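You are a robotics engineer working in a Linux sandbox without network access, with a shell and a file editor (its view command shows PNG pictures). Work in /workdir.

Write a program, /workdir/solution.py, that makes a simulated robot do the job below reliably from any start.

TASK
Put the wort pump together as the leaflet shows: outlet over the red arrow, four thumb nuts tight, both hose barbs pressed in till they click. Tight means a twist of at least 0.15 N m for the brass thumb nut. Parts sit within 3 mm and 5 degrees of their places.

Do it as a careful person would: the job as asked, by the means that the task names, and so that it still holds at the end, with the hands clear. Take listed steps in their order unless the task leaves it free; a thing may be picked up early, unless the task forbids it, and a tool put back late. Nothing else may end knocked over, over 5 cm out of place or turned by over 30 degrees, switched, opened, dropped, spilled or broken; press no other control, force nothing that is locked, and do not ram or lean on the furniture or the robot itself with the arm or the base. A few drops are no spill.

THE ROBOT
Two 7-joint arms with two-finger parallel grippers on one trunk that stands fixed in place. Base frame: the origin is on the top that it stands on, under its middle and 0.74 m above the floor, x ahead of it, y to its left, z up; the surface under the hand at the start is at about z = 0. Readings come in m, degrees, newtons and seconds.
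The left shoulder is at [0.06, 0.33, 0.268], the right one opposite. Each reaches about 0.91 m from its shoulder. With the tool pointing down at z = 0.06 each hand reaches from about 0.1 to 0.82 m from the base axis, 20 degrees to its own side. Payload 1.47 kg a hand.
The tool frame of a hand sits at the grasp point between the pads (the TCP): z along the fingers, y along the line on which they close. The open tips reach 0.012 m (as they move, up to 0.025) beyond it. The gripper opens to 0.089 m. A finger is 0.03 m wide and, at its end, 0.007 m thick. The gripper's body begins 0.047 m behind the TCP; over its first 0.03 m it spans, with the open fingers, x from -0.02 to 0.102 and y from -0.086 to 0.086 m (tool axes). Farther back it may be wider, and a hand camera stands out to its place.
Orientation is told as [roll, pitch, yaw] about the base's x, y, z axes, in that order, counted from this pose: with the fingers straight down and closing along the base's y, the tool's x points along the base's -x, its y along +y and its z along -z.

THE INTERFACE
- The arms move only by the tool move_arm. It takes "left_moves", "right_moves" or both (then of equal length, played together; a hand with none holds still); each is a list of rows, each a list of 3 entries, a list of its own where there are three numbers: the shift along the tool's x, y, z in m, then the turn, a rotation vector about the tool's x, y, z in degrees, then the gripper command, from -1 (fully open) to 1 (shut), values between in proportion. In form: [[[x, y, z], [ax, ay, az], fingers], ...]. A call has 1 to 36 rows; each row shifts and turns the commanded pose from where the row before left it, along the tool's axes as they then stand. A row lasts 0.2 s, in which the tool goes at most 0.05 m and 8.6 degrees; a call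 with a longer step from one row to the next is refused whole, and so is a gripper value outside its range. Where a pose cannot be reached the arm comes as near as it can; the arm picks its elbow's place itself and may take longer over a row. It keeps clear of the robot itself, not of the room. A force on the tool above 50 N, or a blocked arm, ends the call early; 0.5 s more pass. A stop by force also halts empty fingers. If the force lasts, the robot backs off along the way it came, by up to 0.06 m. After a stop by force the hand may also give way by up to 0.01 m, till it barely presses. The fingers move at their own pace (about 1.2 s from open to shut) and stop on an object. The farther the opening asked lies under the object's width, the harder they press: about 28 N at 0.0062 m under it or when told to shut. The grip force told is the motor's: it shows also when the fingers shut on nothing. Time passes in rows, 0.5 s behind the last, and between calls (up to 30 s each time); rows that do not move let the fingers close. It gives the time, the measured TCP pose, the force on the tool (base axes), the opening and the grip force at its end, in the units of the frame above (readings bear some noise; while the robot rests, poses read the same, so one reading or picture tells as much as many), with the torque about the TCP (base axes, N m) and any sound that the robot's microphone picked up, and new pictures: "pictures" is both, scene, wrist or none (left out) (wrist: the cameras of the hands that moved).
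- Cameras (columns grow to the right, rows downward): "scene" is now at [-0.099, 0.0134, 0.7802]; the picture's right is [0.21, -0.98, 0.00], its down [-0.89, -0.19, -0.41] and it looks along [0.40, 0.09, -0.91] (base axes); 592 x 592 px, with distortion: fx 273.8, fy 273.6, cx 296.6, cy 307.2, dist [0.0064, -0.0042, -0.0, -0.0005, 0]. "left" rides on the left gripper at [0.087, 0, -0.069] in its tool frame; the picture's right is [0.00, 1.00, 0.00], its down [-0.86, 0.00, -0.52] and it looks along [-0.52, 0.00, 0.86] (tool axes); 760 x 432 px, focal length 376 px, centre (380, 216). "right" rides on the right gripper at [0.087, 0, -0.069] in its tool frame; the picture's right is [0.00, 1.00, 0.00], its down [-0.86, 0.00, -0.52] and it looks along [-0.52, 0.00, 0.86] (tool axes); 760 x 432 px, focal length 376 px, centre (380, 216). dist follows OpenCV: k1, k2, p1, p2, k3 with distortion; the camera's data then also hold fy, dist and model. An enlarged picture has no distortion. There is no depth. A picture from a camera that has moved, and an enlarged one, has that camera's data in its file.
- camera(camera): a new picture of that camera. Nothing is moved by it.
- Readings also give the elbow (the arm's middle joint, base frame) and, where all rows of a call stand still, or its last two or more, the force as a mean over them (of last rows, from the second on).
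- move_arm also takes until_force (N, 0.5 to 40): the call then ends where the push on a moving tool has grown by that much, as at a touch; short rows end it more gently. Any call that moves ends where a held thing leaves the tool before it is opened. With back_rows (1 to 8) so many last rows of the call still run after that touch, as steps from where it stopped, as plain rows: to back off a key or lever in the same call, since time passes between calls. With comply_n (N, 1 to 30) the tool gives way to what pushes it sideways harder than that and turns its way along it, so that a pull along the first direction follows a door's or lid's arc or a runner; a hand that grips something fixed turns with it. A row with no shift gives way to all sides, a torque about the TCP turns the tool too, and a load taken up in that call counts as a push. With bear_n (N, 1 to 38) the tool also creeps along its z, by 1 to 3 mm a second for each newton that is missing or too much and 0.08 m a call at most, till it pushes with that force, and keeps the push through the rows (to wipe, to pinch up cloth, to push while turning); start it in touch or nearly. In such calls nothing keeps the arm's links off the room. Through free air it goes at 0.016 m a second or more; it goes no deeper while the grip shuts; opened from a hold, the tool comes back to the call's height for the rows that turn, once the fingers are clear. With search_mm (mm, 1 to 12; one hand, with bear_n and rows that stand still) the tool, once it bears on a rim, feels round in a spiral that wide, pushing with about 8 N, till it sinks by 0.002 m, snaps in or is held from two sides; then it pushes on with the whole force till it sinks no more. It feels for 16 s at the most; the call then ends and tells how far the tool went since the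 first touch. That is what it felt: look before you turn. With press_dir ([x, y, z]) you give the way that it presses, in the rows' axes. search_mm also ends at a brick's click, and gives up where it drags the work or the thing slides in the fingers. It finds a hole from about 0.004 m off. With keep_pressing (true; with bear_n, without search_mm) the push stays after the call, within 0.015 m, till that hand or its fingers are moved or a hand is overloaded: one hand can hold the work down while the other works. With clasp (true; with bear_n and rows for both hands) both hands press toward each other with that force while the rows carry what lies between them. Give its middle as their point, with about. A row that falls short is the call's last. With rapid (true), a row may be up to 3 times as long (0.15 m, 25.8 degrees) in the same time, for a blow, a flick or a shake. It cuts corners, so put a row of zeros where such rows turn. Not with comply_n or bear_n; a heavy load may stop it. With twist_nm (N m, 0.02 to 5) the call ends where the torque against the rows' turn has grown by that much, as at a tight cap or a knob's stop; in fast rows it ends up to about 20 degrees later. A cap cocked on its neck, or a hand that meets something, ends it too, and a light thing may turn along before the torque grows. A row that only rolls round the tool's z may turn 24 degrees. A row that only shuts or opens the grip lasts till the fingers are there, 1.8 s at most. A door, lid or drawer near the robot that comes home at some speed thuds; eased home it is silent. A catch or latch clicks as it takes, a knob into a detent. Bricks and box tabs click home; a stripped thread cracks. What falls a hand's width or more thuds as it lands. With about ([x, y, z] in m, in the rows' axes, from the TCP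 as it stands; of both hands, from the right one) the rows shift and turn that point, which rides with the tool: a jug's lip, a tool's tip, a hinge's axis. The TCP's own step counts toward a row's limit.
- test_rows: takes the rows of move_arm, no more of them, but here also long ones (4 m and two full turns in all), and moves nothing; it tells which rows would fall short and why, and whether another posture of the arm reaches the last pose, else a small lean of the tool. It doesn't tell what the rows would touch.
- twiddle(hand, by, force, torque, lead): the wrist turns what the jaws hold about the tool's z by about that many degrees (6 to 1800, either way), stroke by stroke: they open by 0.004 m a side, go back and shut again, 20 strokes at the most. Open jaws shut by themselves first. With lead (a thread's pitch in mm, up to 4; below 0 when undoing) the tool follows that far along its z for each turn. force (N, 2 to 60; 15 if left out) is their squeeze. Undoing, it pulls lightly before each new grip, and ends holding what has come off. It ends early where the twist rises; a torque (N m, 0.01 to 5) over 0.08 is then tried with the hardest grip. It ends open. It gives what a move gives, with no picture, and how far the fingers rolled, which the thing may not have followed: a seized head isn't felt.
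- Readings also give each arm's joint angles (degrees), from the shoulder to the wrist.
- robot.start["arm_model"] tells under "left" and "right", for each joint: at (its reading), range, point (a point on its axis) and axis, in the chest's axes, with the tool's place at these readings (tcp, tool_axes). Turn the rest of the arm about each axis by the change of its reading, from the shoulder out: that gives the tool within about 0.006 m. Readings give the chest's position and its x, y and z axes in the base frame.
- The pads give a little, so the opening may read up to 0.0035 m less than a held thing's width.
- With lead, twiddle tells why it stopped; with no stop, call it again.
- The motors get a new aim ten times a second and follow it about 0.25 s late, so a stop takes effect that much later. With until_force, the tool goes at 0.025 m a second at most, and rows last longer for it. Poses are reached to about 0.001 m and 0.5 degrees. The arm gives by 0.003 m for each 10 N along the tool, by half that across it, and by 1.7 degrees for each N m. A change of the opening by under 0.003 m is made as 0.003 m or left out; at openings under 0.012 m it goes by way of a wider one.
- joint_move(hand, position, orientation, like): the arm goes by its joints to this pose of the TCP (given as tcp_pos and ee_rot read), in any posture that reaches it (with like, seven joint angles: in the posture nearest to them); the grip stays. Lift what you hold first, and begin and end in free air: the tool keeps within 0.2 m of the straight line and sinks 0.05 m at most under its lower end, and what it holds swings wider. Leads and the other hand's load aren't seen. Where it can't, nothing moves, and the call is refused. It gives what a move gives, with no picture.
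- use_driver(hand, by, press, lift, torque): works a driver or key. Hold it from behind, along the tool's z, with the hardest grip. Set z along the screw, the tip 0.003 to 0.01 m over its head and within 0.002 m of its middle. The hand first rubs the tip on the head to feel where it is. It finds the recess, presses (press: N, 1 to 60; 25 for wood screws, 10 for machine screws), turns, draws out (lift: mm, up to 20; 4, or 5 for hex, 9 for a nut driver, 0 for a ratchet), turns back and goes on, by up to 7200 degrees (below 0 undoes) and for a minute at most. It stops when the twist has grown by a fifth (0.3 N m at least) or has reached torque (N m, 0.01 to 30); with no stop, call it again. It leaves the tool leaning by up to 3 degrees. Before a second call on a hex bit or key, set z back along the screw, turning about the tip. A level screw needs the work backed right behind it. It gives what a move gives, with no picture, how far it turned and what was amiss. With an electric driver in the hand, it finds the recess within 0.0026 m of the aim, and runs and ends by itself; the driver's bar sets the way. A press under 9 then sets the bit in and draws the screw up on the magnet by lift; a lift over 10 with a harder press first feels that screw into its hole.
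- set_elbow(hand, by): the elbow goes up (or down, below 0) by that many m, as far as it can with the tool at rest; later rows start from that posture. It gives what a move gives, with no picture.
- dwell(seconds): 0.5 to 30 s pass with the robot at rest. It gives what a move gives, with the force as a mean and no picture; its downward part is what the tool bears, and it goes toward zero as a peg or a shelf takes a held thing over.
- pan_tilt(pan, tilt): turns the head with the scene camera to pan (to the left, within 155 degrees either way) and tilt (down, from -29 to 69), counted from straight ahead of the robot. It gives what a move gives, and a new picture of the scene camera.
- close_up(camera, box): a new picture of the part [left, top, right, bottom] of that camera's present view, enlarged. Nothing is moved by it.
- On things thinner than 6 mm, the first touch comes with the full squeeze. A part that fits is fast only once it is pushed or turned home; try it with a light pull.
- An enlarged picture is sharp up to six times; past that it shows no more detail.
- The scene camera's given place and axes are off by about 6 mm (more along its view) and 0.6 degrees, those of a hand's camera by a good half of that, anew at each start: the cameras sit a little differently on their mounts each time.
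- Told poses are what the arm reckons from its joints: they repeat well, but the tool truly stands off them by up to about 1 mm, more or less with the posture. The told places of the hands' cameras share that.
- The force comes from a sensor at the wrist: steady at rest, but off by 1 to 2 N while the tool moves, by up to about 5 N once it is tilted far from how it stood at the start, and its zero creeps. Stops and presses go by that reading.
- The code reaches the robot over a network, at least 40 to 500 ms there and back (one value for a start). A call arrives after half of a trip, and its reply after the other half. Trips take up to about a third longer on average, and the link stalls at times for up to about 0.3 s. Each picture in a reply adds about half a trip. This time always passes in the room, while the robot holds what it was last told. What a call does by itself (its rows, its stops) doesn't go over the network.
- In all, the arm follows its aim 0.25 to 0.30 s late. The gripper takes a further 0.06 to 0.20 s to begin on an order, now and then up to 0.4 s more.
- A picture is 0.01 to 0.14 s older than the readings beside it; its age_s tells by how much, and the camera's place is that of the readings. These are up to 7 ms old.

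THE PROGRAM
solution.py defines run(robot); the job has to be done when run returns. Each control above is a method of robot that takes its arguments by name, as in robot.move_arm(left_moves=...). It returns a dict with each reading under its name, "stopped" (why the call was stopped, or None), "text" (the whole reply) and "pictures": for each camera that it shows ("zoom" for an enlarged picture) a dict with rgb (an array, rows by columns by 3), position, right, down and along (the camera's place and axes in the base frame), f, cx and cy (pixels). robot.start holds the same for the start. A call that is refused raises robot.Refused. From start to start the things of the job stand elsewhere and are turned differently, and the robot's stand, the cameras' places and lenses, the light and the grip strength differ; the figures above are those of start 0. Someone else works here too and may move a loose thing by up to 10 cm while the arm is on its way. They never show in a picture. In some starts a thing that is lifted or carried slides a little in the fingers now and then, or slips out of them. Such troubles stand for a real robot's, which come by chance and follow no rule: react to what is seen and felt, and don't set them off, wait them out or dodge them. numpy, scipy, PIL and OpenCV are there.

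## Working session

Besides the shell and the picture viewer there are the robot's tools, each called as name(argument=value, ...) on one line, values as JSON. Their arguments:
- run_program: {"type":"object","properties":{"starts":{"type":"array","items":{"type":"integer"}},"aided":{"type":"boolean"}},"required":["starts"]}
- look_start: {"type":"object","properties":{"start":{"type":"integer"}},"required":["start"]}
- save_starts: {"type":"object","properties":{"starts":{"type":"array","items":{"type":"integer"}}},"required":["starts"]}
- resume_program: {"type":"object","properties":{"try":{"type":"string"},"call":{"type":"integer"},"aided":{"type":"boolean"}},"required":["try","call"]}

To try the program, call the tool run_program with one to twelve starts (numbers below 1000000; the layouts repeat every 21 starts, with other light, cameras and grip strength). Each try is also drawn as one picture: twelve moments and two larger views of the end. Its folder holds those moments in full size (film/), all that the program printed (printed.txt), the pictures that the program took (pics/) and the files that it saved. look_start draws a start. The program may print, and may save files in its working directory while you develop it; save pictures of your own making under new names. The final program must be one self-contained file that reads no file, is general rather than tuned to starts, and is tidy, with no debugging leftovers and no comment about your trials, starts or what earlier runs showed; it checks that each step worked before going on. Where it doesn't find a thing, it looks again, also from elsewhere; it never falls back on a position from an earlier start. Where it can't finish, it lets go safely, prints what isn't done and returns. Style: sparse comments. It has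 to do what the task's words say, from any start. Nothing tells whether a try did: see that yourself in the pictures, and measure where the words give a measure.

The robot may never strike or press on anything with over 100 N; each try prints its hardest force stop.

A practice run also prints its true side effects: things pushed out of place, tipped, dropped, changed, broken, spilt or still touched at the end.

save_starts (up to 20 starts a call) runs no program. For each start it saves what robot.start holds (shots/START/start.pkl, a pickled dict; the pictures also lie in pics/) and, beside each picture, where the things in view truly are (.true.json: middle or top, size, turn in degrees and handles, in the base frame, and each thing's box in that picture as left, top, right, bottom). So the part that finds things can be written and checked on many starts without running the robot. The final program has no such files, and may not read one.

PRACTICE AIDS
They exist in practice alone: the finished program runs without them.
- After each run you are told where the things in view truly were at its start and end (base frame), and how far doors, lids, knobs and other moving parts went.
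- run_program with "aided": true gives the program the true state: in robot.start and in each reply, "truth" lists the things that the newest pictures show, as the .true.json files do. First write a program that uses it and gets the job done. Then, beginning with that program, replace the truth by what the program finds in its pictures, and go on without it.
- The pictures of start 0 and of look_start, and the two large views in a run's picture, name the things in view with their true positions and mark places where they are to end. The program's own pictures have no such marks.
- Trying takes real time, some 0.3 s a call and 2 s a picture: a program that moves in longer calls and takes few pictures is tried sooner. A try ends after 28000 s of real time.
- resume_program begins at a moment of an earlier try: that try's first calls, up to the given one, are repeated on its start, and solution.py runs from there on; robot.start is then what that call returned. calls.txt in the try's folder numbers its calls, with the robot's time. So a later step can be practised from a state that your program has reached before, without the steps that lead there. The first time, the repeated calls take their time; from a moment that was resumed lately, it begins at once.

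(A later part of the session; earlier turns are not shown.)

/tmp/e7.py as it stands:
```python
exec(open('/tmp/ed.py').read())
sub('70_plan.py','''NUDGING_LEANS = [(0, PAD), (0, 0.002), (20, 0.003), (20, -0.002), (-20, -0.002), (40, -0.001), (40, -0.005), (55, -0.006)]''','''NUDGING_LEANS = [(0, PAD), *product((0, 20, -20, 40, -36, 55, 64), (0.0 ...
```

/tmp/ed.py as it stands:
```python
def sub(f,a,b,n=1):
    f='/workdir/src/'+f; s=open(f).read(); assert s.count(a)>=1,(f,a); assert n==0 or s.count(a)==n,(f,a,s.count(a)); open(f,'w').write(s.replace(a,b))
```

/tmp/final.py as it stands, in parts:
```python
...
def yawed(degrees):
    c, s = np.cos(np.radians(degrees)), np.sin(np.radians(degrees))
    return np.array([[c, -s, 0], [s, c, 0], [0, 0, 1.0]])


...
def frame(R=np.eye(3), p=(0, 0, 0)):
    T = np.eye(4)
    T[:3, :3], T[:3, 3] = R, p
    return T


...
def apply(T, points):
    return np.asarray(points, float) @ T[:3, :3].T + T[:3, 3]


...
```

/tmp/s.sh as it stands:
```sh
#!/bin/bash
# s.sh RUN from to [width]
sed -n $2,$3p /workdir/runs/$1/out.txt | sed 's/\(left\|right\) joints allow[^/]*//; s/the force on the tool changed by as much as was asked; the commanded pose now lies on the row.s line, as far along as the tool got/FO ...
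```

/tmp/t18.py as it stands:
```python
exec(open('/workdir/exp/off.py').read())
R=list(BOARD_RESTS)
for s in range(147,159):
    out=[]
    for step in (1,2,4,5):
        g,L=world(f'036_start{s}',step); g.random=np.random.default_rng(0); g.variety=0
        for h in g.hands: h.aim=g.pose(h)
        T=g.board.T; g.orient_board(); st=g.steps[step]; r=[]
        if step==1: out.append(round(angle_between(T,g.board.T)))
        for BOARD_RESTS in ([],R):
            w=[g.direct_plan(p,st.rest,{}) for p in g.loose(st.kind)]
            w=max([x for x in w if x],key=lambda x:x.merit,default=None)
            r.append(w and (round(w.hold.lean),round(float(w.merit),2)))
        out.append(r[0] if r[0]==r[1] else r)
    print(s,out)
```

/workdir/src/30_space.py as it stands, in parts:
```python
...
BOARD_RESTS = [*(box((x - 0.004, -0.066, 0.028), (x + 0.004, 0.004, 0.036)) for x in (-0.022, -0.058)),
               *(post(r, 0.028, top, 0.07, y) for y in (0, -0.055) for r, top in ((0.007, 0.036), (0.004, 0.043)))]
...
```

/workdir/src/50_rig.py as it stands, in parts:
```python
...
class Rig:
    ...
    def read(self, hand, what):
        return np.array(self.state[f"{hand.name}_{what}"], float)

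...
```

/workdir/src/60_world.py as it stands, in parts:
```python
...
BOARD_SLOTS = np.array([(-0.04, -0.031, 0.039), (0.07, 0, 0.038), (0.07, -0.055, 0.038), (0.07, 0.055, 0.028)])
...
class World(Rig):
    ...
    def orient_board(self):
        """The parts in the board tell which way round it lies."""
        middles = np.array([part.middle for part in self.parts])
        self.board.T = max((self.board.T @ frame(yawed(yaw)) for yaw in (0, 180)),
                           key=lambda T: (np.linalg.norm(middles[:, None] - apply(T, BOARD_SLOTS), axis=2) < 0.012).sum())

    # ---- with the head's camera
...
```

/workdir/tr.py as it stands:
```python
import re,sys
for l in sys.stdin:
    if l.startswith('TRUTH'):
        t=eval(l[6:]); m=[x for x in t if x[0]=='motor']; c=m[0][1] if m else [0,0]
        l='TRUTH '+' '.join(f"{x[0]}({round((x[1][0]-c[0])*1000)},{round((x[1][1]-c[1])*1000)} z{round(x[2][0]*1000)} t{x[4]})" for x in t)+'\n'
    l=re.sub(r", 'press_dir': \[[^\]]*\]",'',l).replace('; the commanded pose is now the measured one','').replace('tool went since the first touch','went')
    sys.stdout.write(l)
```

```bash
cd /workdir; cat > /tmp/t21.py <<'E'
import re,glob,numpy as np
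for f in sorted(glob.glob('/workdir/runs/03[36]_start*/out.txt')):
    L=open(f).read().split('\n'); out=[]; cur=None
    for i,l in enumerate(L):
        if l.startswith('in hand') and 'barb' in l: cur=[]; out.append(cur)
        m=re.match(r'lowered (\w+) barb \[(.*)\]',l)
        if m:
            v=np.array(m.group(2).split(),float); r=re.findall(r'\[([-\d., ]+)\]',L[i-1]); rot=np.array(r[1].split(','),float) if len(r)>1 else np.zeros(3)
            a=np.radians(rot[2]); cur.append((m.group(1)[0],round(rot[1]),round(v[0]*np.cos(a)+v[1]*np.sin(a),1),round(-v[0]*np.sin(a)+v[1]*np.cos(a),1),v[2]))
    print(f[14:26],' | '.join(f'{c[0][0]} p{c[0][1]} n{len(c)} z0={c[0][4]} end=({c[-1][2]},{c[-1][3]},{c[-1][4]})' for c in out if c))
E
python /tmp/t21.py
```

```text
033_start106 b p-35 n3 z0=8.3 end=(1.1,0.9,-1.0) | r p-75 n3 z0=9.7 end=(1.8,-0.1,1.0)
033_start114 
033_start118 
033_start120 
033_start138 b p90 n3 z0=7.6 end=(1.2,0.7,-1.4) | r p-60 n3 z0=9.9 end=(0.6,0.2,0.6)
033_start139 b p-76 n3 z0=7.4 end=(-1.1,-0.7,-1.8) | r p-35 n3 z0=6.7 end=(-0.8,-0.8,-2.1)
033_start140 b p-35 n3 z0=6.6 end=(1.4,0.2,-1.2) | r p-35 n4 z0=7.7 end=(0.9,-0.0,0.4)
033_start141 b p-35 n1 z0=-1.2 end=(-0.2,0.0,-1.2) | r p-60 n3 z0=9.3 end=(1.3,-0.7,-0.0)
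033_start142 b p-35 n1 z0=1.2 end=(0.9,-0.6,1.2) | r p-45 n3 z0=8.4 end=(0.2,0.3,-0.1)
033_start143 b p-45 n1 z0=-0.6 end=(0.5,-0.1,-0.6) | r p-75 n1 z0=-0.4 end=(0.7,-0.2,-0.4)
033_start144 b p-35 n3 z0=8.6 end=(0.1,-0.8,-0.4) | r p-60 n3 z0=10.3 end=(1.5,-0.8,0.6)
033_start145 
036_start147 b p-75 n3 z0=8.6 end=(-0.8,-0.4,-0.8) | r p-35 n3 z0=9.7 end=(1.7,-0.2,0.2)
036_start148 b p-35 n3 z0=8.4 end=(0.5,0.1,-0.3) | r p-75 n7 z0=11.3 end=(3.1,-1.3,10.8) | r p-75 n3 z0=11.0 end=(4.8,1.7,-0.2)
036_start149 b p-75 n2 z0=8.4 end=(-0.3,0.6,-0.3) | r p-75 n3 z0=12.2 end=(2.4,1.2,1.1)
036_start150 
036_start151 
036_start152 b p-75 n3 z0=8.1 end=(0.1,-0.9,-1.3) | r p-35 n3 z0=9.5 end=(0.1,-0.2,-0.1)
036_start153 b p-90 n2 z0=7.5 end=(-0.4,-0.1,-1.4) | r p-45 n2 z0=9.0 end=(-0.0,0.0,0.6)
036_start154 b p-35 n3 z0=9.1 end=(0.4,0.1,0.1) | r p-60 n1 z0=-0.2 end=(0.5,0.5,-0.2)
036_start155 b p-75 n3 z0=9.8 end=(0.4,0.7,-0.1) | r p-45 n1 z0=0.3 end=(0.1,-0.0,0.3)
036_start156 b p-35 n3 z0=8.8 end=(0.4,0.8,-0.3) | r p-45 n1 z0=0.9 end=(-0.2,-0.1,0.9)
036_start157 b p-34 n3 z0=9.0 end=(0.8,0.3,-0.1)
036_start158 b p-45 n7 z0=9.5 end=(-2.3,-0.8,8.2) | b p-45 n9 z0=10.7 end=(-2.8,1.9,7.4) | b p-35 n3 z0=10.0 end=(1.3,-0.7,-0.2) | r p-75 n3 z0=11.3 end=(2.6,0.0,0.2)
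```

```bash
cd /workdir; for s in 151 152 153 158; do n=$(grep -n "jaws did not close" runs/036_start$s/out.txt | head -1 | cut -d: -f1); /tmp/s.sh 036_start$s $((n-11)) $((n)) 150; echo; done
```

```text
   37 move_ r [0.4706, 0.0967, 0.1198] [0.0, -0.1, -138.6] F [0.2, -0.1, 0.0] w 0.068 0.0  
measure housing 0.79 [ 0.4715  0.0959 -0.    ] -138.7
   39 move_ r [0.4718, 0.0961, 0.0998] [0.0, -0.1, -138.6] F [0.0, 0.1, 0.0] w 0.068 0.0  
   40 move_ r [0.4714, 0.0956, 0.0696] [0.0, -0.2, -138.6] F [0.3, -0.1, 0.0] w 0.068 0.1 {uf7} 
   41 move_ r [0.4714, 0.0957, 0.0515] [0.0, -0.1, -138.5] F [0.0, -0.2, 0.3] w 0.068 0.0 {uf7} 
   42 move_ r [0.4717, 0.0956, 0.0512] [0.0, -0.1, -138.6] F [0.0, -0.2, 0.1] w 0.0 15.5  
   43 move_ r [0.4717, 0.0956, 0.0511] [0.0, -0.1, -138.6] F [0.1, -0.4, 0.0] w 0.0676 0.0  
   44 move_ r [0.4715, 0.0954, 0.0693] [0.0, -0.1, -138.6] F [0.2, 0.0, -0.1] w 0.0676 0.1  
   45 move_ r [0.4716, 0.0958, 0.119] [0.0, -0.1, -138.6] F [0.0, -0.2, 0.0] w 0.0676 0.1  
SETBACK the jaws did not close on the housing 

   34 move_ l [0.3877, -0.0067, 0.1194] [0.2, 0.0, 160.7] F [-0.3, 0.2, 0.3] w 0.068 0.0  
measure housing 0.83 [ 0.3872 -0.0081  0.    ] -18.9
   36 move_ l [0.387, -0.0079, 0.0995] [-0.2, 0.0, 161.3] F [-0.1, 0.2, 0.4] w 0.068 0.1  
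   37 move_ l [0.3875, -0.0078, 0.0701] [-0.2, 0.1, 161.3] F [-0.4, 0.2, 0.2] w 0.068 0.1 {uf7} 
   38 move_ l [0.3875, -0.0079, 0.0517] [-0.1, 0.0, 161.2] F [-0.1, 0.6, 0.4] w 0.0684 0.2 {uf7} 
   39 move_ l [0.3876, -0.008, 0.0515] [0.0, 0.1, 161.2] F [0.3, 0.3, 0.2] w 0.0 22.8  
   40 move_ l [0.3876, -0.0081, 0.0514] [0.0, 0.1, 161.2] F [0.3, 0.1, 0.0] w 0.0675 0.1  
   41 move_ l [0.3875, -0.0078, 0.0698] [0.0, 0.1, 161.2] F [-0.1, 0.6, 0.0] w 0.0675 0.1  
   42 move_ l [0.3873, -0.0073, 0.1199] [0.0, 0.1, 161.2] F [0.0, 0.0, 0.1] w 0.0675 0.1  
SETBACK the jaws did not close on the housing 

   186 move_ r [0.3515, 0.2052, 0.097] [0.0, 0.0, 105.0] F [0.2, -0.2, -0.4] w 0.0239 0.0  
measure sleeve 0.47 [ 0.3508  0.2041 -0.    ] 0.0
   188 move_ r [0.351, 0.204, 0.078] [0.0, -0.1, 105.0] F [0.1, -0.1, -0.1] w 0.0239 0.1  
   189 move_ r [0.3503, 0.2041, 0.0477] [0.0, 0.0, 105.0] F [0.2, 0.1, -0.1] w 0.0239 0.1 {uf7} 
   190 move_ r [0.3506, 0.2042, 0.03] [0.0, -0.1, 105.0] F [0.2, 0.0, -0.1] w 0.0239 0.2 {uf7} 
   191 move_ r [0.3505, 0.2041, 0.0299] [0.0, -0.1, 105.0] F [0.1, -0.1, -0.1] w 0.0 22.0  
   192 move_ r [0.3505, 0.2041, 0.0299] [0.0, -0.1, 105.0] F [-0.1, -0.1, -0.1] w 0.0239 0.0  
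   193 move_ r [0.3514, 0.2041, 0.0478] [0.0, -0.1, 105.0] F [0.2, -0.2, -0.3] w 0.0239 0.1  
   194 move_ r [0.3505, 0.2039, 0.0974] [0.0, 0.0, 105.0] F [0.1, -0.1, -0.3] w 0.0239 0.1  
SETBACK the jaws did not close on the sleeve 

   206 move_ l [0.4848, 0.2236, 0.0977] [0.0, 0.0, 150.2] F [-0.2, -0.4, 0.0] w 0.024 0.1  
measure sleeve 0.51 [0.4847 0.2222 0.    ] 0.0
   208 move_ l [0.4846, 0.2218, 0.0776] [0.0, -0.1, 150.2] F [-0.3, -0.7, 0.2] w 0.024 0.0  
   209 move_ l [0.4851, 0.2217, 0.0476] [0.0, -0.1, 150.2] F [-0.3, -0.6, 0.3] w 0.024 0.0 {uf7} 
   210 move_ l [0.4847, 0.222, 0.0293] [0.0, -0.1, 150.2] F [-0.3, -0.5, 0.2] w 0.024 0.1 {uf7} 
   211 move_ l [0.4846, 0.2221, 0.0294] [0.0, 0.0, 150.2] F [-0.1, -0.5, 0.0] w 0.0 21.1  
   212 move_ l [0.4846, 0.222, 0.0293] [0.0, 0.0, 150.2] F [-0.2, -0.5, 0.1] w 0.024 0.3  
   213 move_ l [0.4848, 0.2222, 0.0477] [0.0, 0.0, 150.2] F [-0.2, -0.6, 0.2] w 0.024 0.0  
   214 move_ l [0.4848, 0.2221, 0.0979] [0.0, 0.0, 150.2] F [-0.5, -0.5, -0.2] w 0.024 0.1  
SETBACK the jaws did not close on the sleeve 
```

```bash
cd /workdir
cat > solution.py <<'E'
def run(robot):
    for d in ([0.34, 0, 0.94], [0, 0, 1]):
        try:
            r = robot.move_arm(left_moves=[[[0, 0, 0], [0, 0, 0], 1]] * 6, bear_n=24, press_dir=d)
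            print(r["left_tcp_pos"], r["stopped"])
        except robot.Refused as e:
            print("REFUSED", e)
E
cat build.py; cat exp/e7* 2>/dev/null | head -80; ls exp
```

```text
"""python build.py EXP LAST SHORTS [state.pkl] -> development solution.py"""
import sys,glob,pickle,zlib,base64,re
src=''.join(open(f).read() for f in sorted(glob.glob('/workdir/src/[1-9]*.py')))
src=src.split('\ndef run(robot):')[0]
state=None
if len(sys.argv)>4:
    f=sys.argv[4]; call=int(re.search(r'call(\d+)',f).group(1)); state=base64.b64encode(zlib.compress(pickle.dumps((pickle.load(open(f,'rb')),call)))).decode(); print('resume at call',call)
out=src+open('/workdir/exp/dev.py').read()+f'\nLAST={sys.argv[2]}\nSHORTS={sys.argv[3]}\nSTATE={state!r}\n'+open(f'/workdir/exp/{sys.argv[1]}.py').read()
compile(out,'solution.py','exec'); open('/workdir/solution.py','w').write(out)
SHORT=False; TRIES=9
_seated=Job.seated
Job.seated=lambda self,step: None if SHORT else _seated(self,step)
def run(robot):
    global _START,SHORT
    i=-1
    try:
        if STATE: g,first=restore(robot,Job,STATE)
        else:
            _START=robot.start; g=Job(robot); g.persist(g.survey); first=0
            dbg([(p.kind,p.middle.round(3).tolist(),round(p.score,2)) for p in g.parts])
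        for i,s in list(enumerate(g.steps))[first:LAST]:
            SHORT=i in SHORTS
            snapshot(g,i); dbg('=== step',i,s.kind,'real',round(_tm.time()-_T0)); g.do(s); tell()
        if LAST==17 and not SHORTS:
            s=g.steps[11]; s.turned=0.0; dbg('=== retest')
            try: g.tighten(s)
            except Setback as why: dbg('RETEST',why)
        snapshot(g,LAST); g.stand_down()
    except (Exception,Cap): dbg(_tb.format_exc()); print('ERR at',i)
    try: dbg('mounts',[(h.mount[:3,3]*1000).round(2) for h in g.hands])
    except Exception: pass
    _save(robot)
base.py
call.npy
dev.py
e1.py
e2.py
e3.py
e4.py
e5.py
e6.py
e7.py
e8.py
e9.py
lib.py
m1.py
m2.py
m3.py
m4.py
meas.py
off.py
t1.py
t2.py
t3.py
t4.py
t5.py
t6.py
t7.py
w.py
```

run_program(starts=[0], aided=true)

```text
start 0: the program ran to its end; ended at 6 s after 2 calls; force stops 0; side effects: none; picture: runs/037_start0/film.png
truly, at the start (base frame, m): pump motor middle [0.255, 0.157, 0.065], turned 21.0 degrees; pump housing middle [0.437, 0.231, 0.025], turned 52.0 degrees; thrust washer middle [0.12, -0.106, 0.039], turned -135.0 degrees; impeller middle [0.332, 0.41, 0.012], turned -127.0 degrees; thrust washer middle [0.081, -0.067, 0.039], turned -135.0 degrees; housing seal middle [0.177, -0.007, 0.039], turned -135.0 degrees; pump cover middle [0.47, 0.421, 0.014], turned -136.0 degrees; stud sleeve middle [0.513, 0.133, 0.009], turned -30.0 degrees; stud sleeve middle [0.312, 0.335, 0.009], turned 160.0 degrees; stud sleeve middle [0.21, 0.283, 0.009], turned 180.0 degrees; stud sleeve middle [0.654, 0.263, 0.009], turned -67.0 degrees; brass thumb nut middle [0.044, -0.171, 0.008], turned 159.0 degrees; brass thumb nut middle [0.347, 0.034, 0.008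], turned 60.0 degrees; brass thumb nut middle [0.157, -0.244, 0.008], turned -118.0 degrees; brass thumb nut middle [-0.061, 0.092, 0.008], turned -137.0 degrees; blue hose barb middle [0.237, -0.164, 0.011], turned -10.0 degrees
truly, at the end (base frame, m): pump motor middle [0.255, 0.157, 0.065], turned 21.0 degrees; pump housing middle [0.437, 0.231, 0.025], turned 52.0 degrees; thrust washer middle [0.12, -0.106, 0.039], turned -135.0 degrees; impeller middle [0.332, 0.41, 0.012], turned -127.0 degrees; thrust washer middle [0.081, -0.067, 0.039], turned -135.0 degrees; housing seal middle [0.177, -0.007, 0.039], turned -135.0 degrees; pump cover middle [0.47, 0.421, 0.014], turned -136.0 degrees; stud sleeve middle [0.513, 0.133, 0.009], turned -30.0 degrees; stud sleeve middle [0.312, 0.335, 0.009], turned 160.0 degrees; stud sleeve middle [0.21, 0.283, 0.009], turned 180.0 degrees; stud sleeve middle [0.654, 0.263, 0.009], turned -67.0 degrees; brass thumb nut middle [0.044, -0.171, 0.008], turned 159.0 degrees; brass thumb nut middle [0.347, 0.034, 0.008], turned 60.0 degrees; brass thumb nut middle [0.157, -0.244, 0.008], turned -118.0 degrees; brass thumb nut middle [-0.061, 0.092, 0.008], turned -137.0 degrees; blue hose barb middle [0.237, -0.164, 0.011], turned -10.0 degrees
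[0.3607, 0.276, 0.309] None
[0.361, 0.2764, 0.2733] None
```

```bash
cd /workdir; sed -i 's/SHORT=False; TRIES=9/SHORT=False/' exp/e7.py; python build.py e7 17 '[99]'; grep -n "CAP" exp/dev.py | head -3; python final.py /tmp/final_check.py
```

```text
6:CAP=7000
9:    if _tm.time()-_T0>CAP: raise Cap()
long 1487 122 key=lambda T: (np.linalg.norm(middles[:, None] - apply(T, BO
unused top []
unused attrs set()
2704 lines
```

```bash
cd /workdir; python - <<'E'
exec(open('/tmp/ed.py').read())
sub('60_world.py','''        middles = np.array([part.middle for part in self.parts])
        self.board.T = max((self.board.T @ frame(yawed(yaw)) for yaw in (0, 180)),
                           key=lambda T: (np.linalg.norm(middles[:, None] - apply(T, BOARD_SLOTS), axis=2) < 0.012).sum())
''','''        middles = np.array([[part.middle] for part in self.parts])
        self.board.T = max((self.board.T @ frame(yawed(yaw)) for yaw in (0, 180)),
                           key=lambda T: (np.linalg.norm(middles - apply(T, BOARD_SLOTS), axis=2) < 0.012).sum())
''')
E
sed -i 's/^CAP=7000/CAP=9000/' exp/dev.py; python build.py e7 17 '[99]'; python final.py /tmp/final_check.py; timeout 100 python /tmp/t18.py | head -2
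```

```text
unused top []
unused attrs set()
2704 lines
147 [180, (25, 1.29), (0, 1.19), (0, 1.4), [(0, 1.43), (0, 1.36)]]
148 [180, (0, 1.43), (0, 1.42), (12, 1.26), [(0, 1.42), (0, 1.37)]]
```

run_program(starts=[172,159,160,161,162,163,164,165,166,168,171,178], aided=true)

```text
start 172: the program ran to its end; ended at 1561 s after 709 calls; force stops 0; side effects: none; picture: runs/038_start172/film.png
truly, at the start (base frame, m): pump motor middle [0.206, 0.21, 0.065], turned 136.0 degrees; pump housing middle [0.461, 0.087, 0.025], turned -138.0 degrees; thrust washer middle [0.119, -0.18, 0.039], turned -137.0 degrees; impeller middle [0.325, 0.124, 0.012], turned -163.0 degrees; thrust washer middle [0.081, -0.14, 0.039], turned -137.0 degrees; housing seal middle [0.179, -0.083, 0.039], turned -137.0 degrees; pump cover middle [0.69, 0.196, 0.014], turned -156.0 degrees; stud sleeve middle [0.438, 0.276, 0.009], turned 121.0 degrees; stud sleeve middle [0.337, 0.447, 0.009], turned 144.0 degrees; stud sleeve middle [0.54, 0.178, 0.009], turned 20.0 degrees; stud sleeve middle [0.39, 0.321, 0.009], turned -126.0 degrees; brass thumb nut middle [0.235, 0.032, 0.008], turned -110.0 degrees; brass thumb nut middle [0.147, 0.08, 0.008], turned 69.0 degrees; brass thumb nut middle [0.282, -0.017, 0.008], turned 5.0 degrees; brass thumb nut middle [0.076, 0.207, 0.008], turned -109.0 degrees; blue hose barb middle [0.114, 0.003, 0.011], turned -63.0 degrees
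truly, at the end (base frame, m): pump motor middle [0.206, 0.209, 0.065], turned 135.0 degrees; pump housing middle [0.196, 0.22, 0.091], turned 135.0 degrees; pump cover middle [0.207, 0.21, 0.126], turned 135.0 degrees; brass thumb nut middle [0.158, 0.209, 0.128], turned -136.0 degrees; brass thumb nut middle [0.206, 0.257, 0.128], turned -53.0 degrees; brass thumb nut middle [0.254, 0.21, 0.128], turned 98.0 degrees; brass thumb nut middle [0.206, 0.161, 0.128], turned -165.0 degrees; blue hose barb middle [0.207, 0.21, 0.151], turned -120.0 degrees; red hose barb middle [0.162, 0.254, 0.127], turned 22.0 degrees
Trying again: no room to turn the nut.
Trying again: no room to turn the nut.
Trying again: the left arm refused a move: it found no way there; nothing moved.
Trying again: the left arm refused a move: it found no way there; nothing moved.
Trying again: no room to turn the nut.
Trying again: no room to turn the nut.

start 159: the program ran to its end; ended at 2481 s after 1160 calls; force stops 0; side effects: none; picture: runs/038_start159/film.png
truly, at the start (base frame, m): pump motor middle [0.266, 0.118, 0.065], turned 143.0 degrees; pump housing middle [0.471, 0.167, 0.025], turned -165.0 degrees; ceramic shaft middle [0.127, -0.216, 0.028], turned -133.0 degrees; thrust washer middle [0.086, -0.179, 0.039], turned -133.0 degrees; impeller middle [0.712, 0.076, 0.012], turned -173.0 degrees; thrust washer middle [0.046, -0.142, 0.039], turned -133.0 degrees; housing seal middle [0.139, -0.078, 0.039], turned -133.0 degrees; pump cover middle [0.516, 0.345, 0.014], turned -118.0 degrees; stud sleeve middle [0.287, 0.24, 0.009], turned 75.0 degrees; stud sleeve middle [0.413, 0.049, 0.009], turned 145.0 degrees; stud sleeve middle [0.373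, 0.377, 0.009], turned -154.0 degrees; stud sleeve middle [0.32, 0.282, 0.009], turned -31.0 degrees; brass thumb nut middle [0.226, 0.011, 0.008], turned -125.0 degrees; brass thumb nut middle [-0.088, -0.046, 0.008], turned 58.0 degrees; brass thumb nut middle [0.198, -0.242, 0.008], turned 39.0 degrees; brass thumb nut middle [0.097, 0.088, 0.008], turned -145.0 degrees
truly, at the end (base frame, m): pump motor middle [0.266, 0.118, 0.065], turned 143.0 degrees; pump housing middle [0.255, 0.128, 0.091], turned 143.0 degrees; pump cover middle [0.266, 0.119, 0.126], turned 144.0 degrees; stud sleeve middle [0.218, 0.112, 0.103], turned -102.0 degrees; brass thumb nut middle [0.218, 0.111, 0.128], turned 166.0 degrees; brass thumb nut middle [0.259, 0.166, 0.128], turned -36.0 degrees; brass thumb nut middle [0.313, 0.125, 0.128], turned -98.0 degrees; blue hose barb middle [0.178, 0.206, 0.011], turned 96.0 degrees; red hose barb middle [0.339, -0.079, 0.011], turned 81.0 degrees; pump parts board middle [0.134, -0.128, 0.021], turned -133.0 degrees
Trying again: the right arm refused a move: it found no way there; nothing moved.
Trying again: the sleeve has left the right hand.
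Trying again: the nut has left the right hand.
Trying again: the nut has left the right hand.
Trying again: no nut is to be seen.
Trying again: no nut is to be seen.
Trying again: no nut is to be seen.
Trying again: the left arm refused a move: it found no way there; nothing moved.
Trying again: no nut is to be seen.
Trying again: no nut is to be seen.
Trying again: the left arm refused a move: it found no way there; nothing moved.
Trying again: no way to take the nut.
Trying again: no way to take the nut.
Trying again: no way to take the nut.
Trying again: no way to take the nut.
Trying again: no way to take the nut.
ERR at 14

start 160: the program ran to its end; ended at 1181 s after 635 calls; force stops 0; side effects: none; picture: runs/038_start160/film.png
truly, at the start (base frame, m): pump motor middle [0.347, 0.031, 0.065], turned -16.0 degrees; pump housing middle [0.52, 0.115, 0.025], turned -168.0 degrees; thrust washer middle [0.089, -0.152, 0.039], turned -141.0 degrees; impeller middle [0.164, 0.192, 0.012], turned 4.0 degrees; thrust washer middle [0.054, -0.109, 0.039], turned -141.0 degrees; housing seal middle [0.156, -0.059, 0.039], turned -141.0 degrees; pump cover middle [0.726, 0.179, 0.014], turned -140.0 degrees; stud sleeve middle [0.537, 0.328, 0.009], turned 60.0 degrees; stud sleeve middle [0.566, 0.287, 0.009], turned -26.0 degrees; stud sleeve middle [0.442, 0.206, 0.009], turned 132.0 degrees; stud sleeve middle [0.47, 0.246, 0.009], turned 28.0 degrees; brass thumb nut middle [0.312, 0.219, 0.008], turned 72.0 degrees; brass thumb nut middle [0.237, 0.267, 0.008], turned -73.0 degrees; brass thumb nut middle [0.294, -0.154, 0.008], turned -104.0 degrees; brass thumb nut middle [0.22, 0.148, 0.008], turned 8.0 degrees; blue hose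 barb middle [0.232, -0.226, 0.011], turned -11.0 degrees
truly, at the end (base frame, m): pump motor middle [0.347, 0.031, 0.065], turned -16.0 degrees; pump housing middle [0.361, 0.026, 0.091], turned -16.0 degrees; pump cover middle [0.346, 0.031, 0.126], turned 164.0 degrees; stud sleeve middle [0.37, -0.011, 0.103], turned 168.0 degrees; stud sleeve middle [0.389, 0.055, 0.103], turned 131.0 degrees; stud sleeve middle [0.304, 0.008, 0.103], turned -17.0 degrees; brass thumb nut middle [0.37, -0.011, 0.128], turned 6.0 degrees; brass thumb nut middle [0.323, 0.073, 0.128], turned -88.0 degrees; brass thumb nut middle [0.389, 0.055, 0.128], turned -148.0 degrees; brass thumb nut middle [0.304, 0.008, 0.128], turned -9.0 degrees; blue hose barb middle [0.346, 0.031, 0.151], turned -167.0 degrees; red hose barb middle [0.407, 0.013, 0.127], turned 2.0 degrees
Trying again: the housing is no longer there.

start 161: the program ran to its end; ended at 1317 s after 636 calls; force stops 0; side effects: none; picture: runs/038_start161/film.png
truly, at the start (base frame, m): pump motor middle [0.35, 0.116, 0.065], turned -93.0 degrees; pump housing middle [0.481, 0.495, 0.025], turned -83.0 degrees; ceramic shaft middle [0.49, -0.257, 0.028], turned -90.0 degrees; thrust washer middle [0.435, -0.258, 0.039], turned -90.0 degrees; impeller middle [0.212, 0.188, 0.012], turned -38.0 degrees; thrust washer middle [0.38, -0.258, 0.039], turned -90.0 degrees; housing seal middle [0.404, -0.148, 0.039], turned -90.0 degrees; pump cover middle [0.316, 0.386, 0.014], turned -33.0 degrees; stud sleeve middle [0.434, 0.239, 0.009], turned -59.0 degrees; stud sleeve middle [0.318, 0.268, 0.009], turned 154.0 degrees; stud sleeve middle [0.44, 0.065, 0.009], turned 100.0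 degrees; brass thumb nut middle [0.365, -0.342, 0.008], turned 75.0 degrees; brass thumb nut middle [0.294, -0.111, 0.008], turned -36.0 degrees; brass thumb nut middle [0.349, -0.038, 0.008], turned -120.0 degrees; brass thumb nut middle [0.312, -0.305, 0.008], turned 87.0 degrees; blue hose barb middle [0.238, -0.088, 0.011], turned -44.0 degrees
truly, at the end (base frame, m): pump motor middle [0.349, 0.116, 0.065], turned -92.0 degrees; pump housing middle [0.349, 0.102, 0.091], turned -92.0 degrees; pump cover middle [0.349, 0.116, 0.126], turned -92.0 degrees; brass thumb nut middle [0.384, 0.149, 0.128], turned 55.0 degrees; brass thumb nut middle [0.316, 0.151, 0.128], turned 3.0 degrees; brass thumb nut middle [0.382, 0.081, 0.128], turned -166.0 degrees; brass thumb nut middle [0.314, 0.083, 0.128], turned 138.0 degrees; blue hose barb middle [0.349, 0.116, 0.151], turned -131.0 degrees; red hose barb middle [0.348, 0.055, 0.127], turned -138.0 degrees
Trying again: the housing does not go down to its seat.
Trying again: the jaws did not close on the sleeve.

start 162: the program ran to its end; ended at 1434 s after 662 calls; force stops 0; side effects: none; picture: runs/038_start162/film.png
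truly, at the start (base frame, m): pump motor middle [0.307, -0.067, 0.065], turned -96.0 degrees; pump housing middle [0.393, 0.22, 0.025], turned 150.0 degrees; ceramic shaft middle [0.501, -0.416, 0.028], turned -91.0 degrees; thrust washer middle [0.446, -0.416, 0.039], turned -91.0 degrees; impeller middle [0.499, 0.062, 0.012], turned 14.0 degrees; thrust washer middle [0.391, -0.415, 0.039], turned -91.0 degrees; housing seal middle [0.417, -0.305, 0.039], turned -91.0 degrees; pump cover middle [0.553, 0.209, 0.014], turned -90.0 degrees; stud sleeve middle [0.129, 0.059, 0.009], turned -37.0 degrees; stud sleeve middle [0.493, -0.075, 0.009], turned -73.0 degrees; stud sleeve middle [0.095, -0.09, 0.009], turned -4.0 degrees; stud sleeve middle [0.179, -0.013, 0.009], turned 60.0 degrees; brass thumb nut middle [0.318, -0.585, 0.008], turned 92.0 degrees; brass thumb nut middle [0.322, -0.422, 0.008], turned 135.0 degrees; brass thumb nut middle [0.543, -0.524, 0.008], turned 131.0 degrees; brass thumb nut middle [0.25, -0.227, 0.008], turned 163.0 degrees
truly, at the end (base frame, m): pump motor middle [0.307, -0.067, 0.065], turned -96.0 degrees; pump housing middle [0.306, -0.082, 0.091], turned -96.0 degrees; pump cover middle [0.307, -0.068, 0.126], turned -96.0 degrees; stud sleeve middle [0.27, -0.098, 0.103], turned 32.0 degrees; stud sleeve middle [0.338, -0.105, 0.103], turned 68.0 degrees; brass thumb nut middle [0.269, -0.098, 0.128], turned 68.0 degrees; brass thumb nut middle [0.344, -0.037, 0.128], turned 117.0 degrees; brass thumb nut middle [0.276, -0.03, 0.128], turned 124.0 degrees; brass thumb nut middle [0.337, -0.105, 0.128], turned 117.0 degrees; blue hose barb middle [0.307, -0.068, 0.151], turned -32.0 degrees; red hose barb middle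 [0.301, -0.129, 0.127], turned -72.0 degrees
Trying again: the impeller has left the right hand.

start 163: the program ran to its end; ended at 1243 s after 620 calls; force stops 0; side effects: none; picture: runs/038_start163/film.png
truly, at the start (base frame, m): pump motor middle [0.37, 0.183, 0.065], turned -70.0 degrees; pump housing middle [0.433, 0.424, 0.025], turned 56.0 degrees; ceramic shaft middle [0.48, -0.104, 0.028], turned -79.0 degrees; thrust washer middle [0.426, -0.115, 0.039], turned -79.0 degrees; thrust washer middle [0.372, -0.125, 0.039], turned -79.0 degrees; housing seal middle [0.377, -0.012, 0.039], turned -79.0 degrees; pump cover middle [0.496, 0.656, 0.014], turned 140.0 degrees; stud sleeve middle [0.172, 0.042, 0.009], turned 21.0 degrees; stud sleeve middle [0.615, 0.43, 0.009], turned 154.0 degrees; stud sleeve middle [0.196, 0.164, 0.009], turned 85.0 degrees; brass thumb nut middle [0.227, 0.36, 0.008], turned 178.0 degrees; brass thumb nut middle [0.178, 0.23, 0.008], turned 105.0 degrees; brass thumb nut middle [0.443, -0.254, 0.008], turned -25.0 degrees; brass thumb nut middle [0.129, -0.139, 0.008], turned 167.0 degrees; blue hose barb middle [0.415, -0.174, 0.011], turned -41.0 degrees; red hose barb middle [0.247, 0.1, 0.011], turned -59.0 degrees
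truly, at the end (base frame, m): pump motor middle [0.37, 0.183, 0.065], turned -70.0 degrees; pump housing middle [0.375, 0.168, 0.091], turned -70.0 degrees; pump cover middle [0.371, 0.182, 0.126], turned 110.0 degrees; stud sleeve middle [0.35, 0.138, 0.103], turned 57.0 degrees; stud sleeve middle [0.414, 0.162, 0.103], turned 26.0 degrees; brass thumb nut middle [0.39, 0.226, 0.128], turned 128.0 degrees; brass thumb nut middle [0.35, 0.139, 0.128], turned 48.0 degrees; brass thumb nut middle [0.327, 0.203, 0.128], turned 81.0 degrees; brass thumb nut middle [0.414, 0.163, 0.128], turned -154.0 degrees; blue hose barb middle [0.371, 0.182, 0.151], turned -142.0 degrees; red hose barb middle [0.391, 0.123, 0.127], turned -23.0 degrees
Trying again: the housing does not look as it should.

start 164: the program ran to its end; ended at 1521 s after 729 calls; force stops 0; side effects: none; picture: runs/038_start164/film.png
truly, at the start (base frame, m): pump motor middle [0.405, -0.119, 0.065], turned 110.0 degrees; pump housing middle [0.422, 0.064, 0.025], turned -89.0 degrees; ceramic shaft middle [0.465, -0.429, 0.028], turned -100.0 degrees; thrust washer middle [0.411, -0.42, 0.039], turned -100.0 degrees; impeller middle [0.253, 0.043, 0.012], turned 132.0 degrees; thrust washer middle [0.357, -0.411, 0.039], turned -100.0 degrees; housing seal middle [0.4, -0.307, 0.039], turned -100.0 degrees; pump cover middle [0.507, 0.264, 0.014], turned 3.0 degrees; stud sleeve middle [0.519, -0.038, 0.009], turned 86.0 degrees; stud sleeve middle [0.162, -0.031, 0.009], turned 127.0 degrees; stud sleeve middle [0.429, 0.3, 0.009], turned -133.0 degrees; stud sleeve middle [0.428, 0.159, 0.009], turned -124.0 degrees; brass thumb nut middle [0.2, -0.082, 0.008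], turned 89.0 degrees; brass thumb nut middle [0.268, -0.122, 0.008], turned -154.0 degrees; brass thumb nut middle [0.239, -0.382, 0.008], turned -93.0 degrees; brass thumb nut middle [0.23, -0.531, 0.008], turned -125.0 degrees
truly, at the end (base frame, m): pump motor middle [0.402, -0.119, 0.065], turned 112.0 degrees; pump housing middle [0.397, -0.105, 0.091], turned 112.0 degrees; pump cover middle [0.402, -0.119, 0.126], turned -68.0 degrees; brass thumb nut middle [0.383, -0.163, 0.128], turned -16.0 degrees; brass thumb nut middle [0.358, -0.1, 0.128], turned -172.0 degrees; brass thumb nut middle [0.421, -0.075, 0.128], turned -32.0 degrees; brass thumb nut middle [0.446, -0.138, 0.128], turned -122.0 degrees; blue hose barb middle [0.402, -0.119, 0.151], turned 172.0 degrees; red hose barb middle [0.38, -0.061, 0.127], turned 82.0 degrees
Trying again: the housing has left the right hand.
Trying again: the nut has left the right hand.
Trying again: the left arm stopped: stopped (right hand): the held thing left the tool; the commanded pose is now the measured one.
Trying again: the jaws did not close on the nut.

start 165: the program ran to its end; ended at 1155 s after 670 calls; force stops 0; side effects: none; picture: runs/038_start165/film.png
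truly, at the start (base frame, m): pump motor middle [0.216, 0.134, 0.065], turned -66.0 degrees; pump housing middle [0.52, 0.148, 0.025], turned 32.0 degrees; thrust washer middle [0.111, -0.185, 0.039], turned -138.0 degrees; impeller middle [0.335, 0.358, 0.012], turned 79.0 degrees; thrust washer middle [0.074, -0.144, 0.039], turned -138.0 degrees; housing seal middle [0.172, -0.089, 0.039], turned -138.0 degrees; pump cover middle [0.688, 0.194, 0.014], turned 17.0 degrees; stud sleeve middle [0.444, 0.019, 0.009], turned 20.0 degrees; stud sleeve middle [0.42, 0.35, 0.009], turned 162.0 degrees; stud sleeve middle [0.428, -0.012, 0.009], turned -144.0 degrees; stud sleeve middle [0.309, 0.027, 0.009], turned 37.0 degrees; brass thumb nut middle [0.373, 0.273, 0.008], turned 35.0 degrees; brass thumb nut middle [-0.06, -0.138, 0.008], turned 10.0 degrees; brass thumb nut middle [0.352, -0.107, 0.008], turned -151.0 degrees; brass thumb nut middle [0.196, -0.323, 0.008], turned 87.0 degrees; blue hose barb middle [0.409, -0.015, 0.011], turned 163.0 degrees
truly, at the end (base frame, m): pump motor middle [0.217, 0.134, 0.065], turned -67.0 degrees; pump housing middle [0.222, 0.121, 0.091], turned -67.0 degrees; pump cover middle [0.217, 0.135, 0.126], turned -67.0 degrees; stud sleeve middle [0.199, 0.09, 0.103], turned 171.0 degrees; stud sleeve middle [0.261, 0.116, 0.103], turned -46.0 degrees; brass thumb nut middle [0.262, 0.116, 0.128], turned -74.0 degrees; brass thumb nut middle [0.235, 0.179, 0.128], turned -11.0 degrees; brass thumb nut middle [0.173, 0.152, 0.128], turned -160.0 degrees; brass thumb nut middle [0.199, 0.09, 0.128], turned 16.0 degrees; blue hose barb middle [0.217, 0.135, 0.151], turned -154.0 degrees; red hose barb middle [0.24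, 0.077, 0.127], turned -36.0 degrees
Trying again: the sleeve lies otherwise than it seemed.
Trying again: the sleeve does not go down to its seat.

start 166: the program ran to its end; ended at 1410 s after 757 calls; force stops 0; side effects: none; picture: runs/038_start166/film.png
truly, at the start (base frame, m): pump motor middle [0.248, 0.145, 0.065], turned 34.0 degrees; pump housing middle [0.432, 0.109, 0.025], turned -50.0 degrees; thrust washer middle [0.105, -0.17, 0.039], turned -140.0 degrees; impeller middle [0.525, 0.213, 0.012], turned -146.0 degrees; thrust washer middle [0.07, -0.127, 0.039], turned -140.0 degrees; housing seal middle [0.17, -0.076, 0.039], turned -140.0 degrees; pump cover middle [0.654, 0.315, 0.014], turned 36.0 degrees; stud sleeve middle [0.31, 0.303, 0.009], turned -34.0 degrees; stud sleeve middle [0.512, 0.355, 0.009], turned 91.0 degrees; stud sleeve middle [0.421, 0.249, 0.009], turned 19.0 degrees; stud sleeve middle [0.507, 0.137, 0.009], turned -146.0 degrees; brass thumb nut middle [0.184, 0.263, 0.008], turned 93.0 degrees; brass thumb nut middle [0.387, 0.009, 0.008], turned 84.0 degrees; brass thumb nut middle [-0.012, -0.173, 0.008], turned -159.0 degrees; brass thumb nut middle [0.114, 0.01, 0.008], turned 27.0 degrees; blue hose barb middle [0.344, -0.113, 0.011], turned 22.0 degrees
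truly, at the end (base frame, m): pump motor middle [0.248, 0.145, 0.065], turned 34.0 degrees; pump housing middle [0.261, 0.153, 0.091], turned 34.0 degrees; pump cover middle [0.249, 0.145, 0.126], turned 34.0 degrees; stud sleeve middle [0.24, 0.097, 0.103], turned -39.0 degrees; stud sleeve middle [0.296, 0.136, 0.103], turned -82.0 degrees; stud sleeve middle [0.258, 0.191, 0.103], turned -128.0 degrees; brass thumb nut middle [0.296, 0.136, 0.128], turned 29.0 degrees; brass thumb nut middle [0.258, 0.192, 0.128], turned 89.0 degrees; brass thumb nut middle [0.201, 0.154, 0.128], turned 59.0 degrees; brass thumb nut middle [0.239, 0.098, 0.128], turned 6.0 degrees; blue hose barb middle [0.249, 0.145, 0.151], turned 12.0 degrees; red hose barb middle [0.301, 0.179, 0.127], turned 29.0 degrees
Trying again: the jaws did not close on the nut.
Trying again: the nut has left the right hand.
Trying again: the nut has left the left hand.

start 168: the program ran to its end; ended at 1321 s after 638 calls; force stops 0; side effects: none; picture: runs/038_start168/film.png
truly, at the start (base frame, m): pump motor middle [0.255, 0.157, 0.065], turned 21.0 degrees; pump housing middle [0.437, 0.231, 0.025], turned 52.0 degrees; thrust washer middle [0.12, -0.106, 0.039], turned -135.0 degrees; impeller middle [0.332, 0.41, 0.012], turned -127.0 degrees; thrust washer middle [0.081, -0.067, 0.039], turned -135.0 degrees; housing seal middle [0.177, -0.007, 0.039], turned -135.0 degrees; pump cover middle [0.47, 0.421, 0.014], turned -136.0 degrees; stud sleeve middle [0.513, 0.133, 0.009], turned -30.0 degrees; stud sleeve middle [0.312, 0.335, 0.009], turned 160.0 degrees; stud sleeve middle [0.21, 0.283, 0.009], turned 180.0 degrees; stud sleeve middle [0.654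, 0.263, 0.009], turned -67.0 degrees; brass thumb nut middle [0.044, -0.171, 0.008], turned 159.0 degrees; brass thumb nut middle [0.347, 0.034, 0.008], turned 60.0 degrees; brass thumb nut middle [0.157, -0.244, 0.008], turned -118.0 degrees; brass thumb nut middle [-0.061, 0.092, 0.008], turned -137.0 degrees; blue hose barb middle [0.237, -0.164, 0.011], turned -10.0 degrees
truly, at the end (base frame, m): pump motor middle [0.255, 0.157, 0.065], turned 21.0 degrees; pump housing middle [0.269, 0.163, 0.091], turned 21.0 degrees; pump cover middle [0.256, 0.157, 0.126], turned -159.0 degrees; stud sleeve middle [0.275, 0.201, 0.103], turned 6.0 degrees; stud sleeve middle [0.299, 0.138, 0.103], turned 66.0 degrees; stud sleeve middle [0.235, 0.113, 0.103], turned -60.0 degrees; brass thumb nut middle [0.235, 0.113, 0.128], turned 145.0 degrees; brass thumb nut middle [0.274, 0.201, 0.128], turned 69.0 degrees; brass thumb nut middle [0.299, 0.137, 0.128], turned -176.0 degrees; brass thumb nut middle [0.211, 0.177, 0.128], turned -12.0 degrees; blue hose barb middle [0.256, 0.157, 0.151], turned -112.0 degrees; red hose barb middle [0.313, 0.18, 0.127], turned -6.0 degrees
Trying again: the jaws did not close on the sleeve.

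start 171: the program ran to its end; ended at 1227 s after 670 calls; force stops 0; side effects: none; picture: runs/038_start171/film.png
truly, at the start (base frame, m): pump motor middle [0.341, -0.031, 0.065], turned 164.0 degrees; pump housing middle [0.231, 0.249, 0.025], turned 129.0 degrees; ceramic shaft middle [0.492, -0.444, 0.028], turned -91.0 degrees; thrust washer middle [0.437, -0.443, 0.039], turned -91.0 degrees; impeller middle [0.112, 0.094, 0.012], turned 27.0 degrees; thrust washer middle [0.382, -0.443, 0.039], turned -91.0 degrees; housing seal middle [0.408, -0.333, 0.039], turned -91.0 degrees; pump cover middle [0.463, 0.248, 0.014], turned 93.0 degrees; stud sleeve middle [0.343, -0.186, 0.009], turned -168.0 degrees; stud sleeve middle [0.164, -0.002, 0.009], turned 90.0 degrees; stud sleeve middle [0.225, -0.167, 0.009], turned 90.0 degrees; stud sleeve middle [0.462, -0.153, 0.009], turned -95.0 degrees; brass thumb nut middle [0.487, -0.542, 0.008], turned -83.0 degrees; brass thumb nut middle [0.622, -0.31, 0.008], turned 39.0 degrees; brass thumb nut middle [0.383, -0.165, 0.008], turned -93.0 degrees; blue hose barb middle [0.288, -0.355, 0.011], turned -52.0 degrees
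truly, at the end (base frame, m): pump motor middle [0.341, -0.031, 0.065], turned 164.0 degrees; pump housing middle [0.327, -0.027, 0.091], turned 165.0 degrees; housing seal middle [0.342, -0.031, 0.109], turned -61.0 degrees; pump cover middle [0.341, -0.031, 0.126], turned 74.0 degrees; stud sleeve middle [0.318, 0.011, 0.103], turned 15.0 degrees; stud sleeve middle [0.383, -0.007, 0.103], turned -90.0 degrees; brass thumb nut middle [0.383, -0.007, 0.128], turned 19.0 degrees; brass thumb nut middle [0.364, -0.073, 0.128], turned -65.0 degrees; brass thumb nut middle [0.317, 0.011, 0.128], turned 53.0 degrees; brass thumb nut middle [0.299, -0.054, 0.128], turned -151.0 degrees; blue hose barb middle [0.341, -0.031, 0.151], turned -166.0 degrees; red hose barb middle [0.281, -0.015, 0.127], turned 119.0 degrees
Trying again: the jaws did not close on the sleeve.
Trying again: the sleeve has left the right hand.

start 178: the program ran to its end; ended at 1303 s after 649 calls; force stops 0; side effects: none; picture: runs/038_start178/film.png
truly, at the start (base frame, m): pump motor middle [0.256, 0.083, 0.065], turned -112.0 degrees; pump housing middle [0.626, 0.206, 0.025], turned -149.0 degrees; thrust washer middle [0.12, -0.177, 0.039], turned -135.0 degrees; impeller middle [0.064, 0.101, 0.012], turned -78.0 degrees; thrust washer middle [0.081, -0.138, 0.039], turned -135.0 degrees; housing seal middle [0.177, -0.078, 0.039], turned -135.0 degrees; pump cover middle [0.42, 0.296, 0.014], turned -175.0 degrees; stud sleeve middle [0.545, 0.346, 0.009], turned -48.0 degrees; stud sleeve middle [0.386, -0.018, 0.009], turned 46.0 degrees; stud sleeve middle [0.116, 0.024, 0.009], turned 50.0 degrees; stud sleeve middle [0.344, 0.242, 0.009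], turned -42.0 degrees; brass thumb nut middle [0.415, 0.025, 0.008], turned 129.0 degrees; brass thumb nut middle [0.164, 0.17, 0.008], turned 129.0 degrees; brass thumb nut middle [-0.032, -0.14, 0.008], turned 111.0 degrees; brass thumb nut middle [0.082, -0.24, 0.008], turned -92.0 degrees; blue hose barb middle [0.298, -0.094, 0.011], turned -46.0 degrees
truly, at the end (base frame, m): pump motor middle [0.256, 0.083, 0.065], turned -112.0 degrees; pump housing middle [0.252, 0.07, 0.091], turned -112.0 degrees; pump cover middle [0.257, 0.083, 0.126], turned 158.0 degrees; stud sleeve middle [0.212, 0.064, 0.103], turned -99.0 degrees; stud sleeve middle [0.276, 0.038, 0.103], turned 85.0 degrees; brass thumb nut middle [0.275, 0.039, 0.128], turned 83.0 degrees; brass thumb nut middle [0.237, 0.127, 0.128], turned 93.0 degrees; brass thumb nut middle [0.212, 0.064, 0.128], turned 70.0 degrees; brass thumb nut middle [0.3, 0.102, 0.128], turned -125.0 degrees; blue hose barb middle [0.257, 0.083, 0.151], turned 167.0 degrees; red hose barb middle [0.234, 0.026, 0.127], turned -130.0 degrees
```

```bash
cd /workdir
grep -n "=== step\|SETBACK\|^located\|^plan\|^room\|^inspect\|^trace" runs/038_start159/out.txt | sed -n '/step 14/,$p' | cut -c1-150 | awk '{k=$1; sub(/^[0-9]*:/,"",k); if(k=="inspect"){c++; next} if(c){print "  ("c" inspects)"; c=0} print}'
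```

```text
787:=== step 14 nut real 2036
788:plan nut [-0.089 -0.044  0.008] 0 right lean 40 merit 1.03 False
806:SETBACK the nut has left the right hand 
  (19 inspects)
878:SETBACK no nut is to be seen 
911:located nut 0.38 0.33 [ 0.037  -0.1143  0.0191] 70 138
  (7 inspects)
960:SETBACK no nut is to be seen 
  (11 inspects)
1053:located nut 0.16 0.15 [ 0.0805 -0.3845  0.0184] 114 -75
  (1 inspects)
1060:SETBACK no nut is to be seen 
  (5 inspects)
1118:trace nut [ 0.029 -0.107  0.021]
1130:located nut 0.35 0.35 [ 0.0241 -0.1161  0.0198] 96 139
  (1 inspects)
1140:SETBACK the left arm refused a move: it found no way there; nothing moved 
  (11 inspects)
1201:SETBACK no nut is to be seen 
  (6 inspects)
1269:located nut 0.35 0.49 [0.1139 0.3243 0.0058] 110 0
  (29 inspects)
1356:SETBACK no nut is to be seen 
1367:located nut 0.33 0.41 [0.1115 0.3541 0.0024] 67 -157
1393:located nut 0.31 0.38 [ 0.1364 -0.0089  0.0126] 105 138
  (5 inspects)
1424:SETBACK the left arm refused a move: it found no way there; nothing moved 
  (9 inspects)
1480:located nut 0.36 0.57 [0.111  0.3509 0.0055] 55 -161
1481:SETBACK no way to take the nut 
1490:located nut 0.31 0.42 [0.1091 0.3518 0.0055] 111 28
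1491:SETBACK no way to take the nut 
1500:located nut 0.37 0.52 [0.1122 0.3497 0.0045] 61 -155
1501:SETBACK no way to take the nut 
1513:located nut 0.37 0.48 [0.1147 0.3443 0.0066] 59 -171
1514:SETBACK no way to take the nut 
1527:located nut 0.42 0.55 [0.1177 0.3319 0.01  ] 62 179
1528:SETBACK no way to take the nut 
1536:located nut 0.42 0.44 [0.1171 0.3398 0.008 ] 59 -170
1537:SETBACK no way to take the nut 
1540:    snapshot(g,i); dbg('=== step',i,s.kind,'real',round(_tm.time()-_T0)); g.do(s); tell()
```

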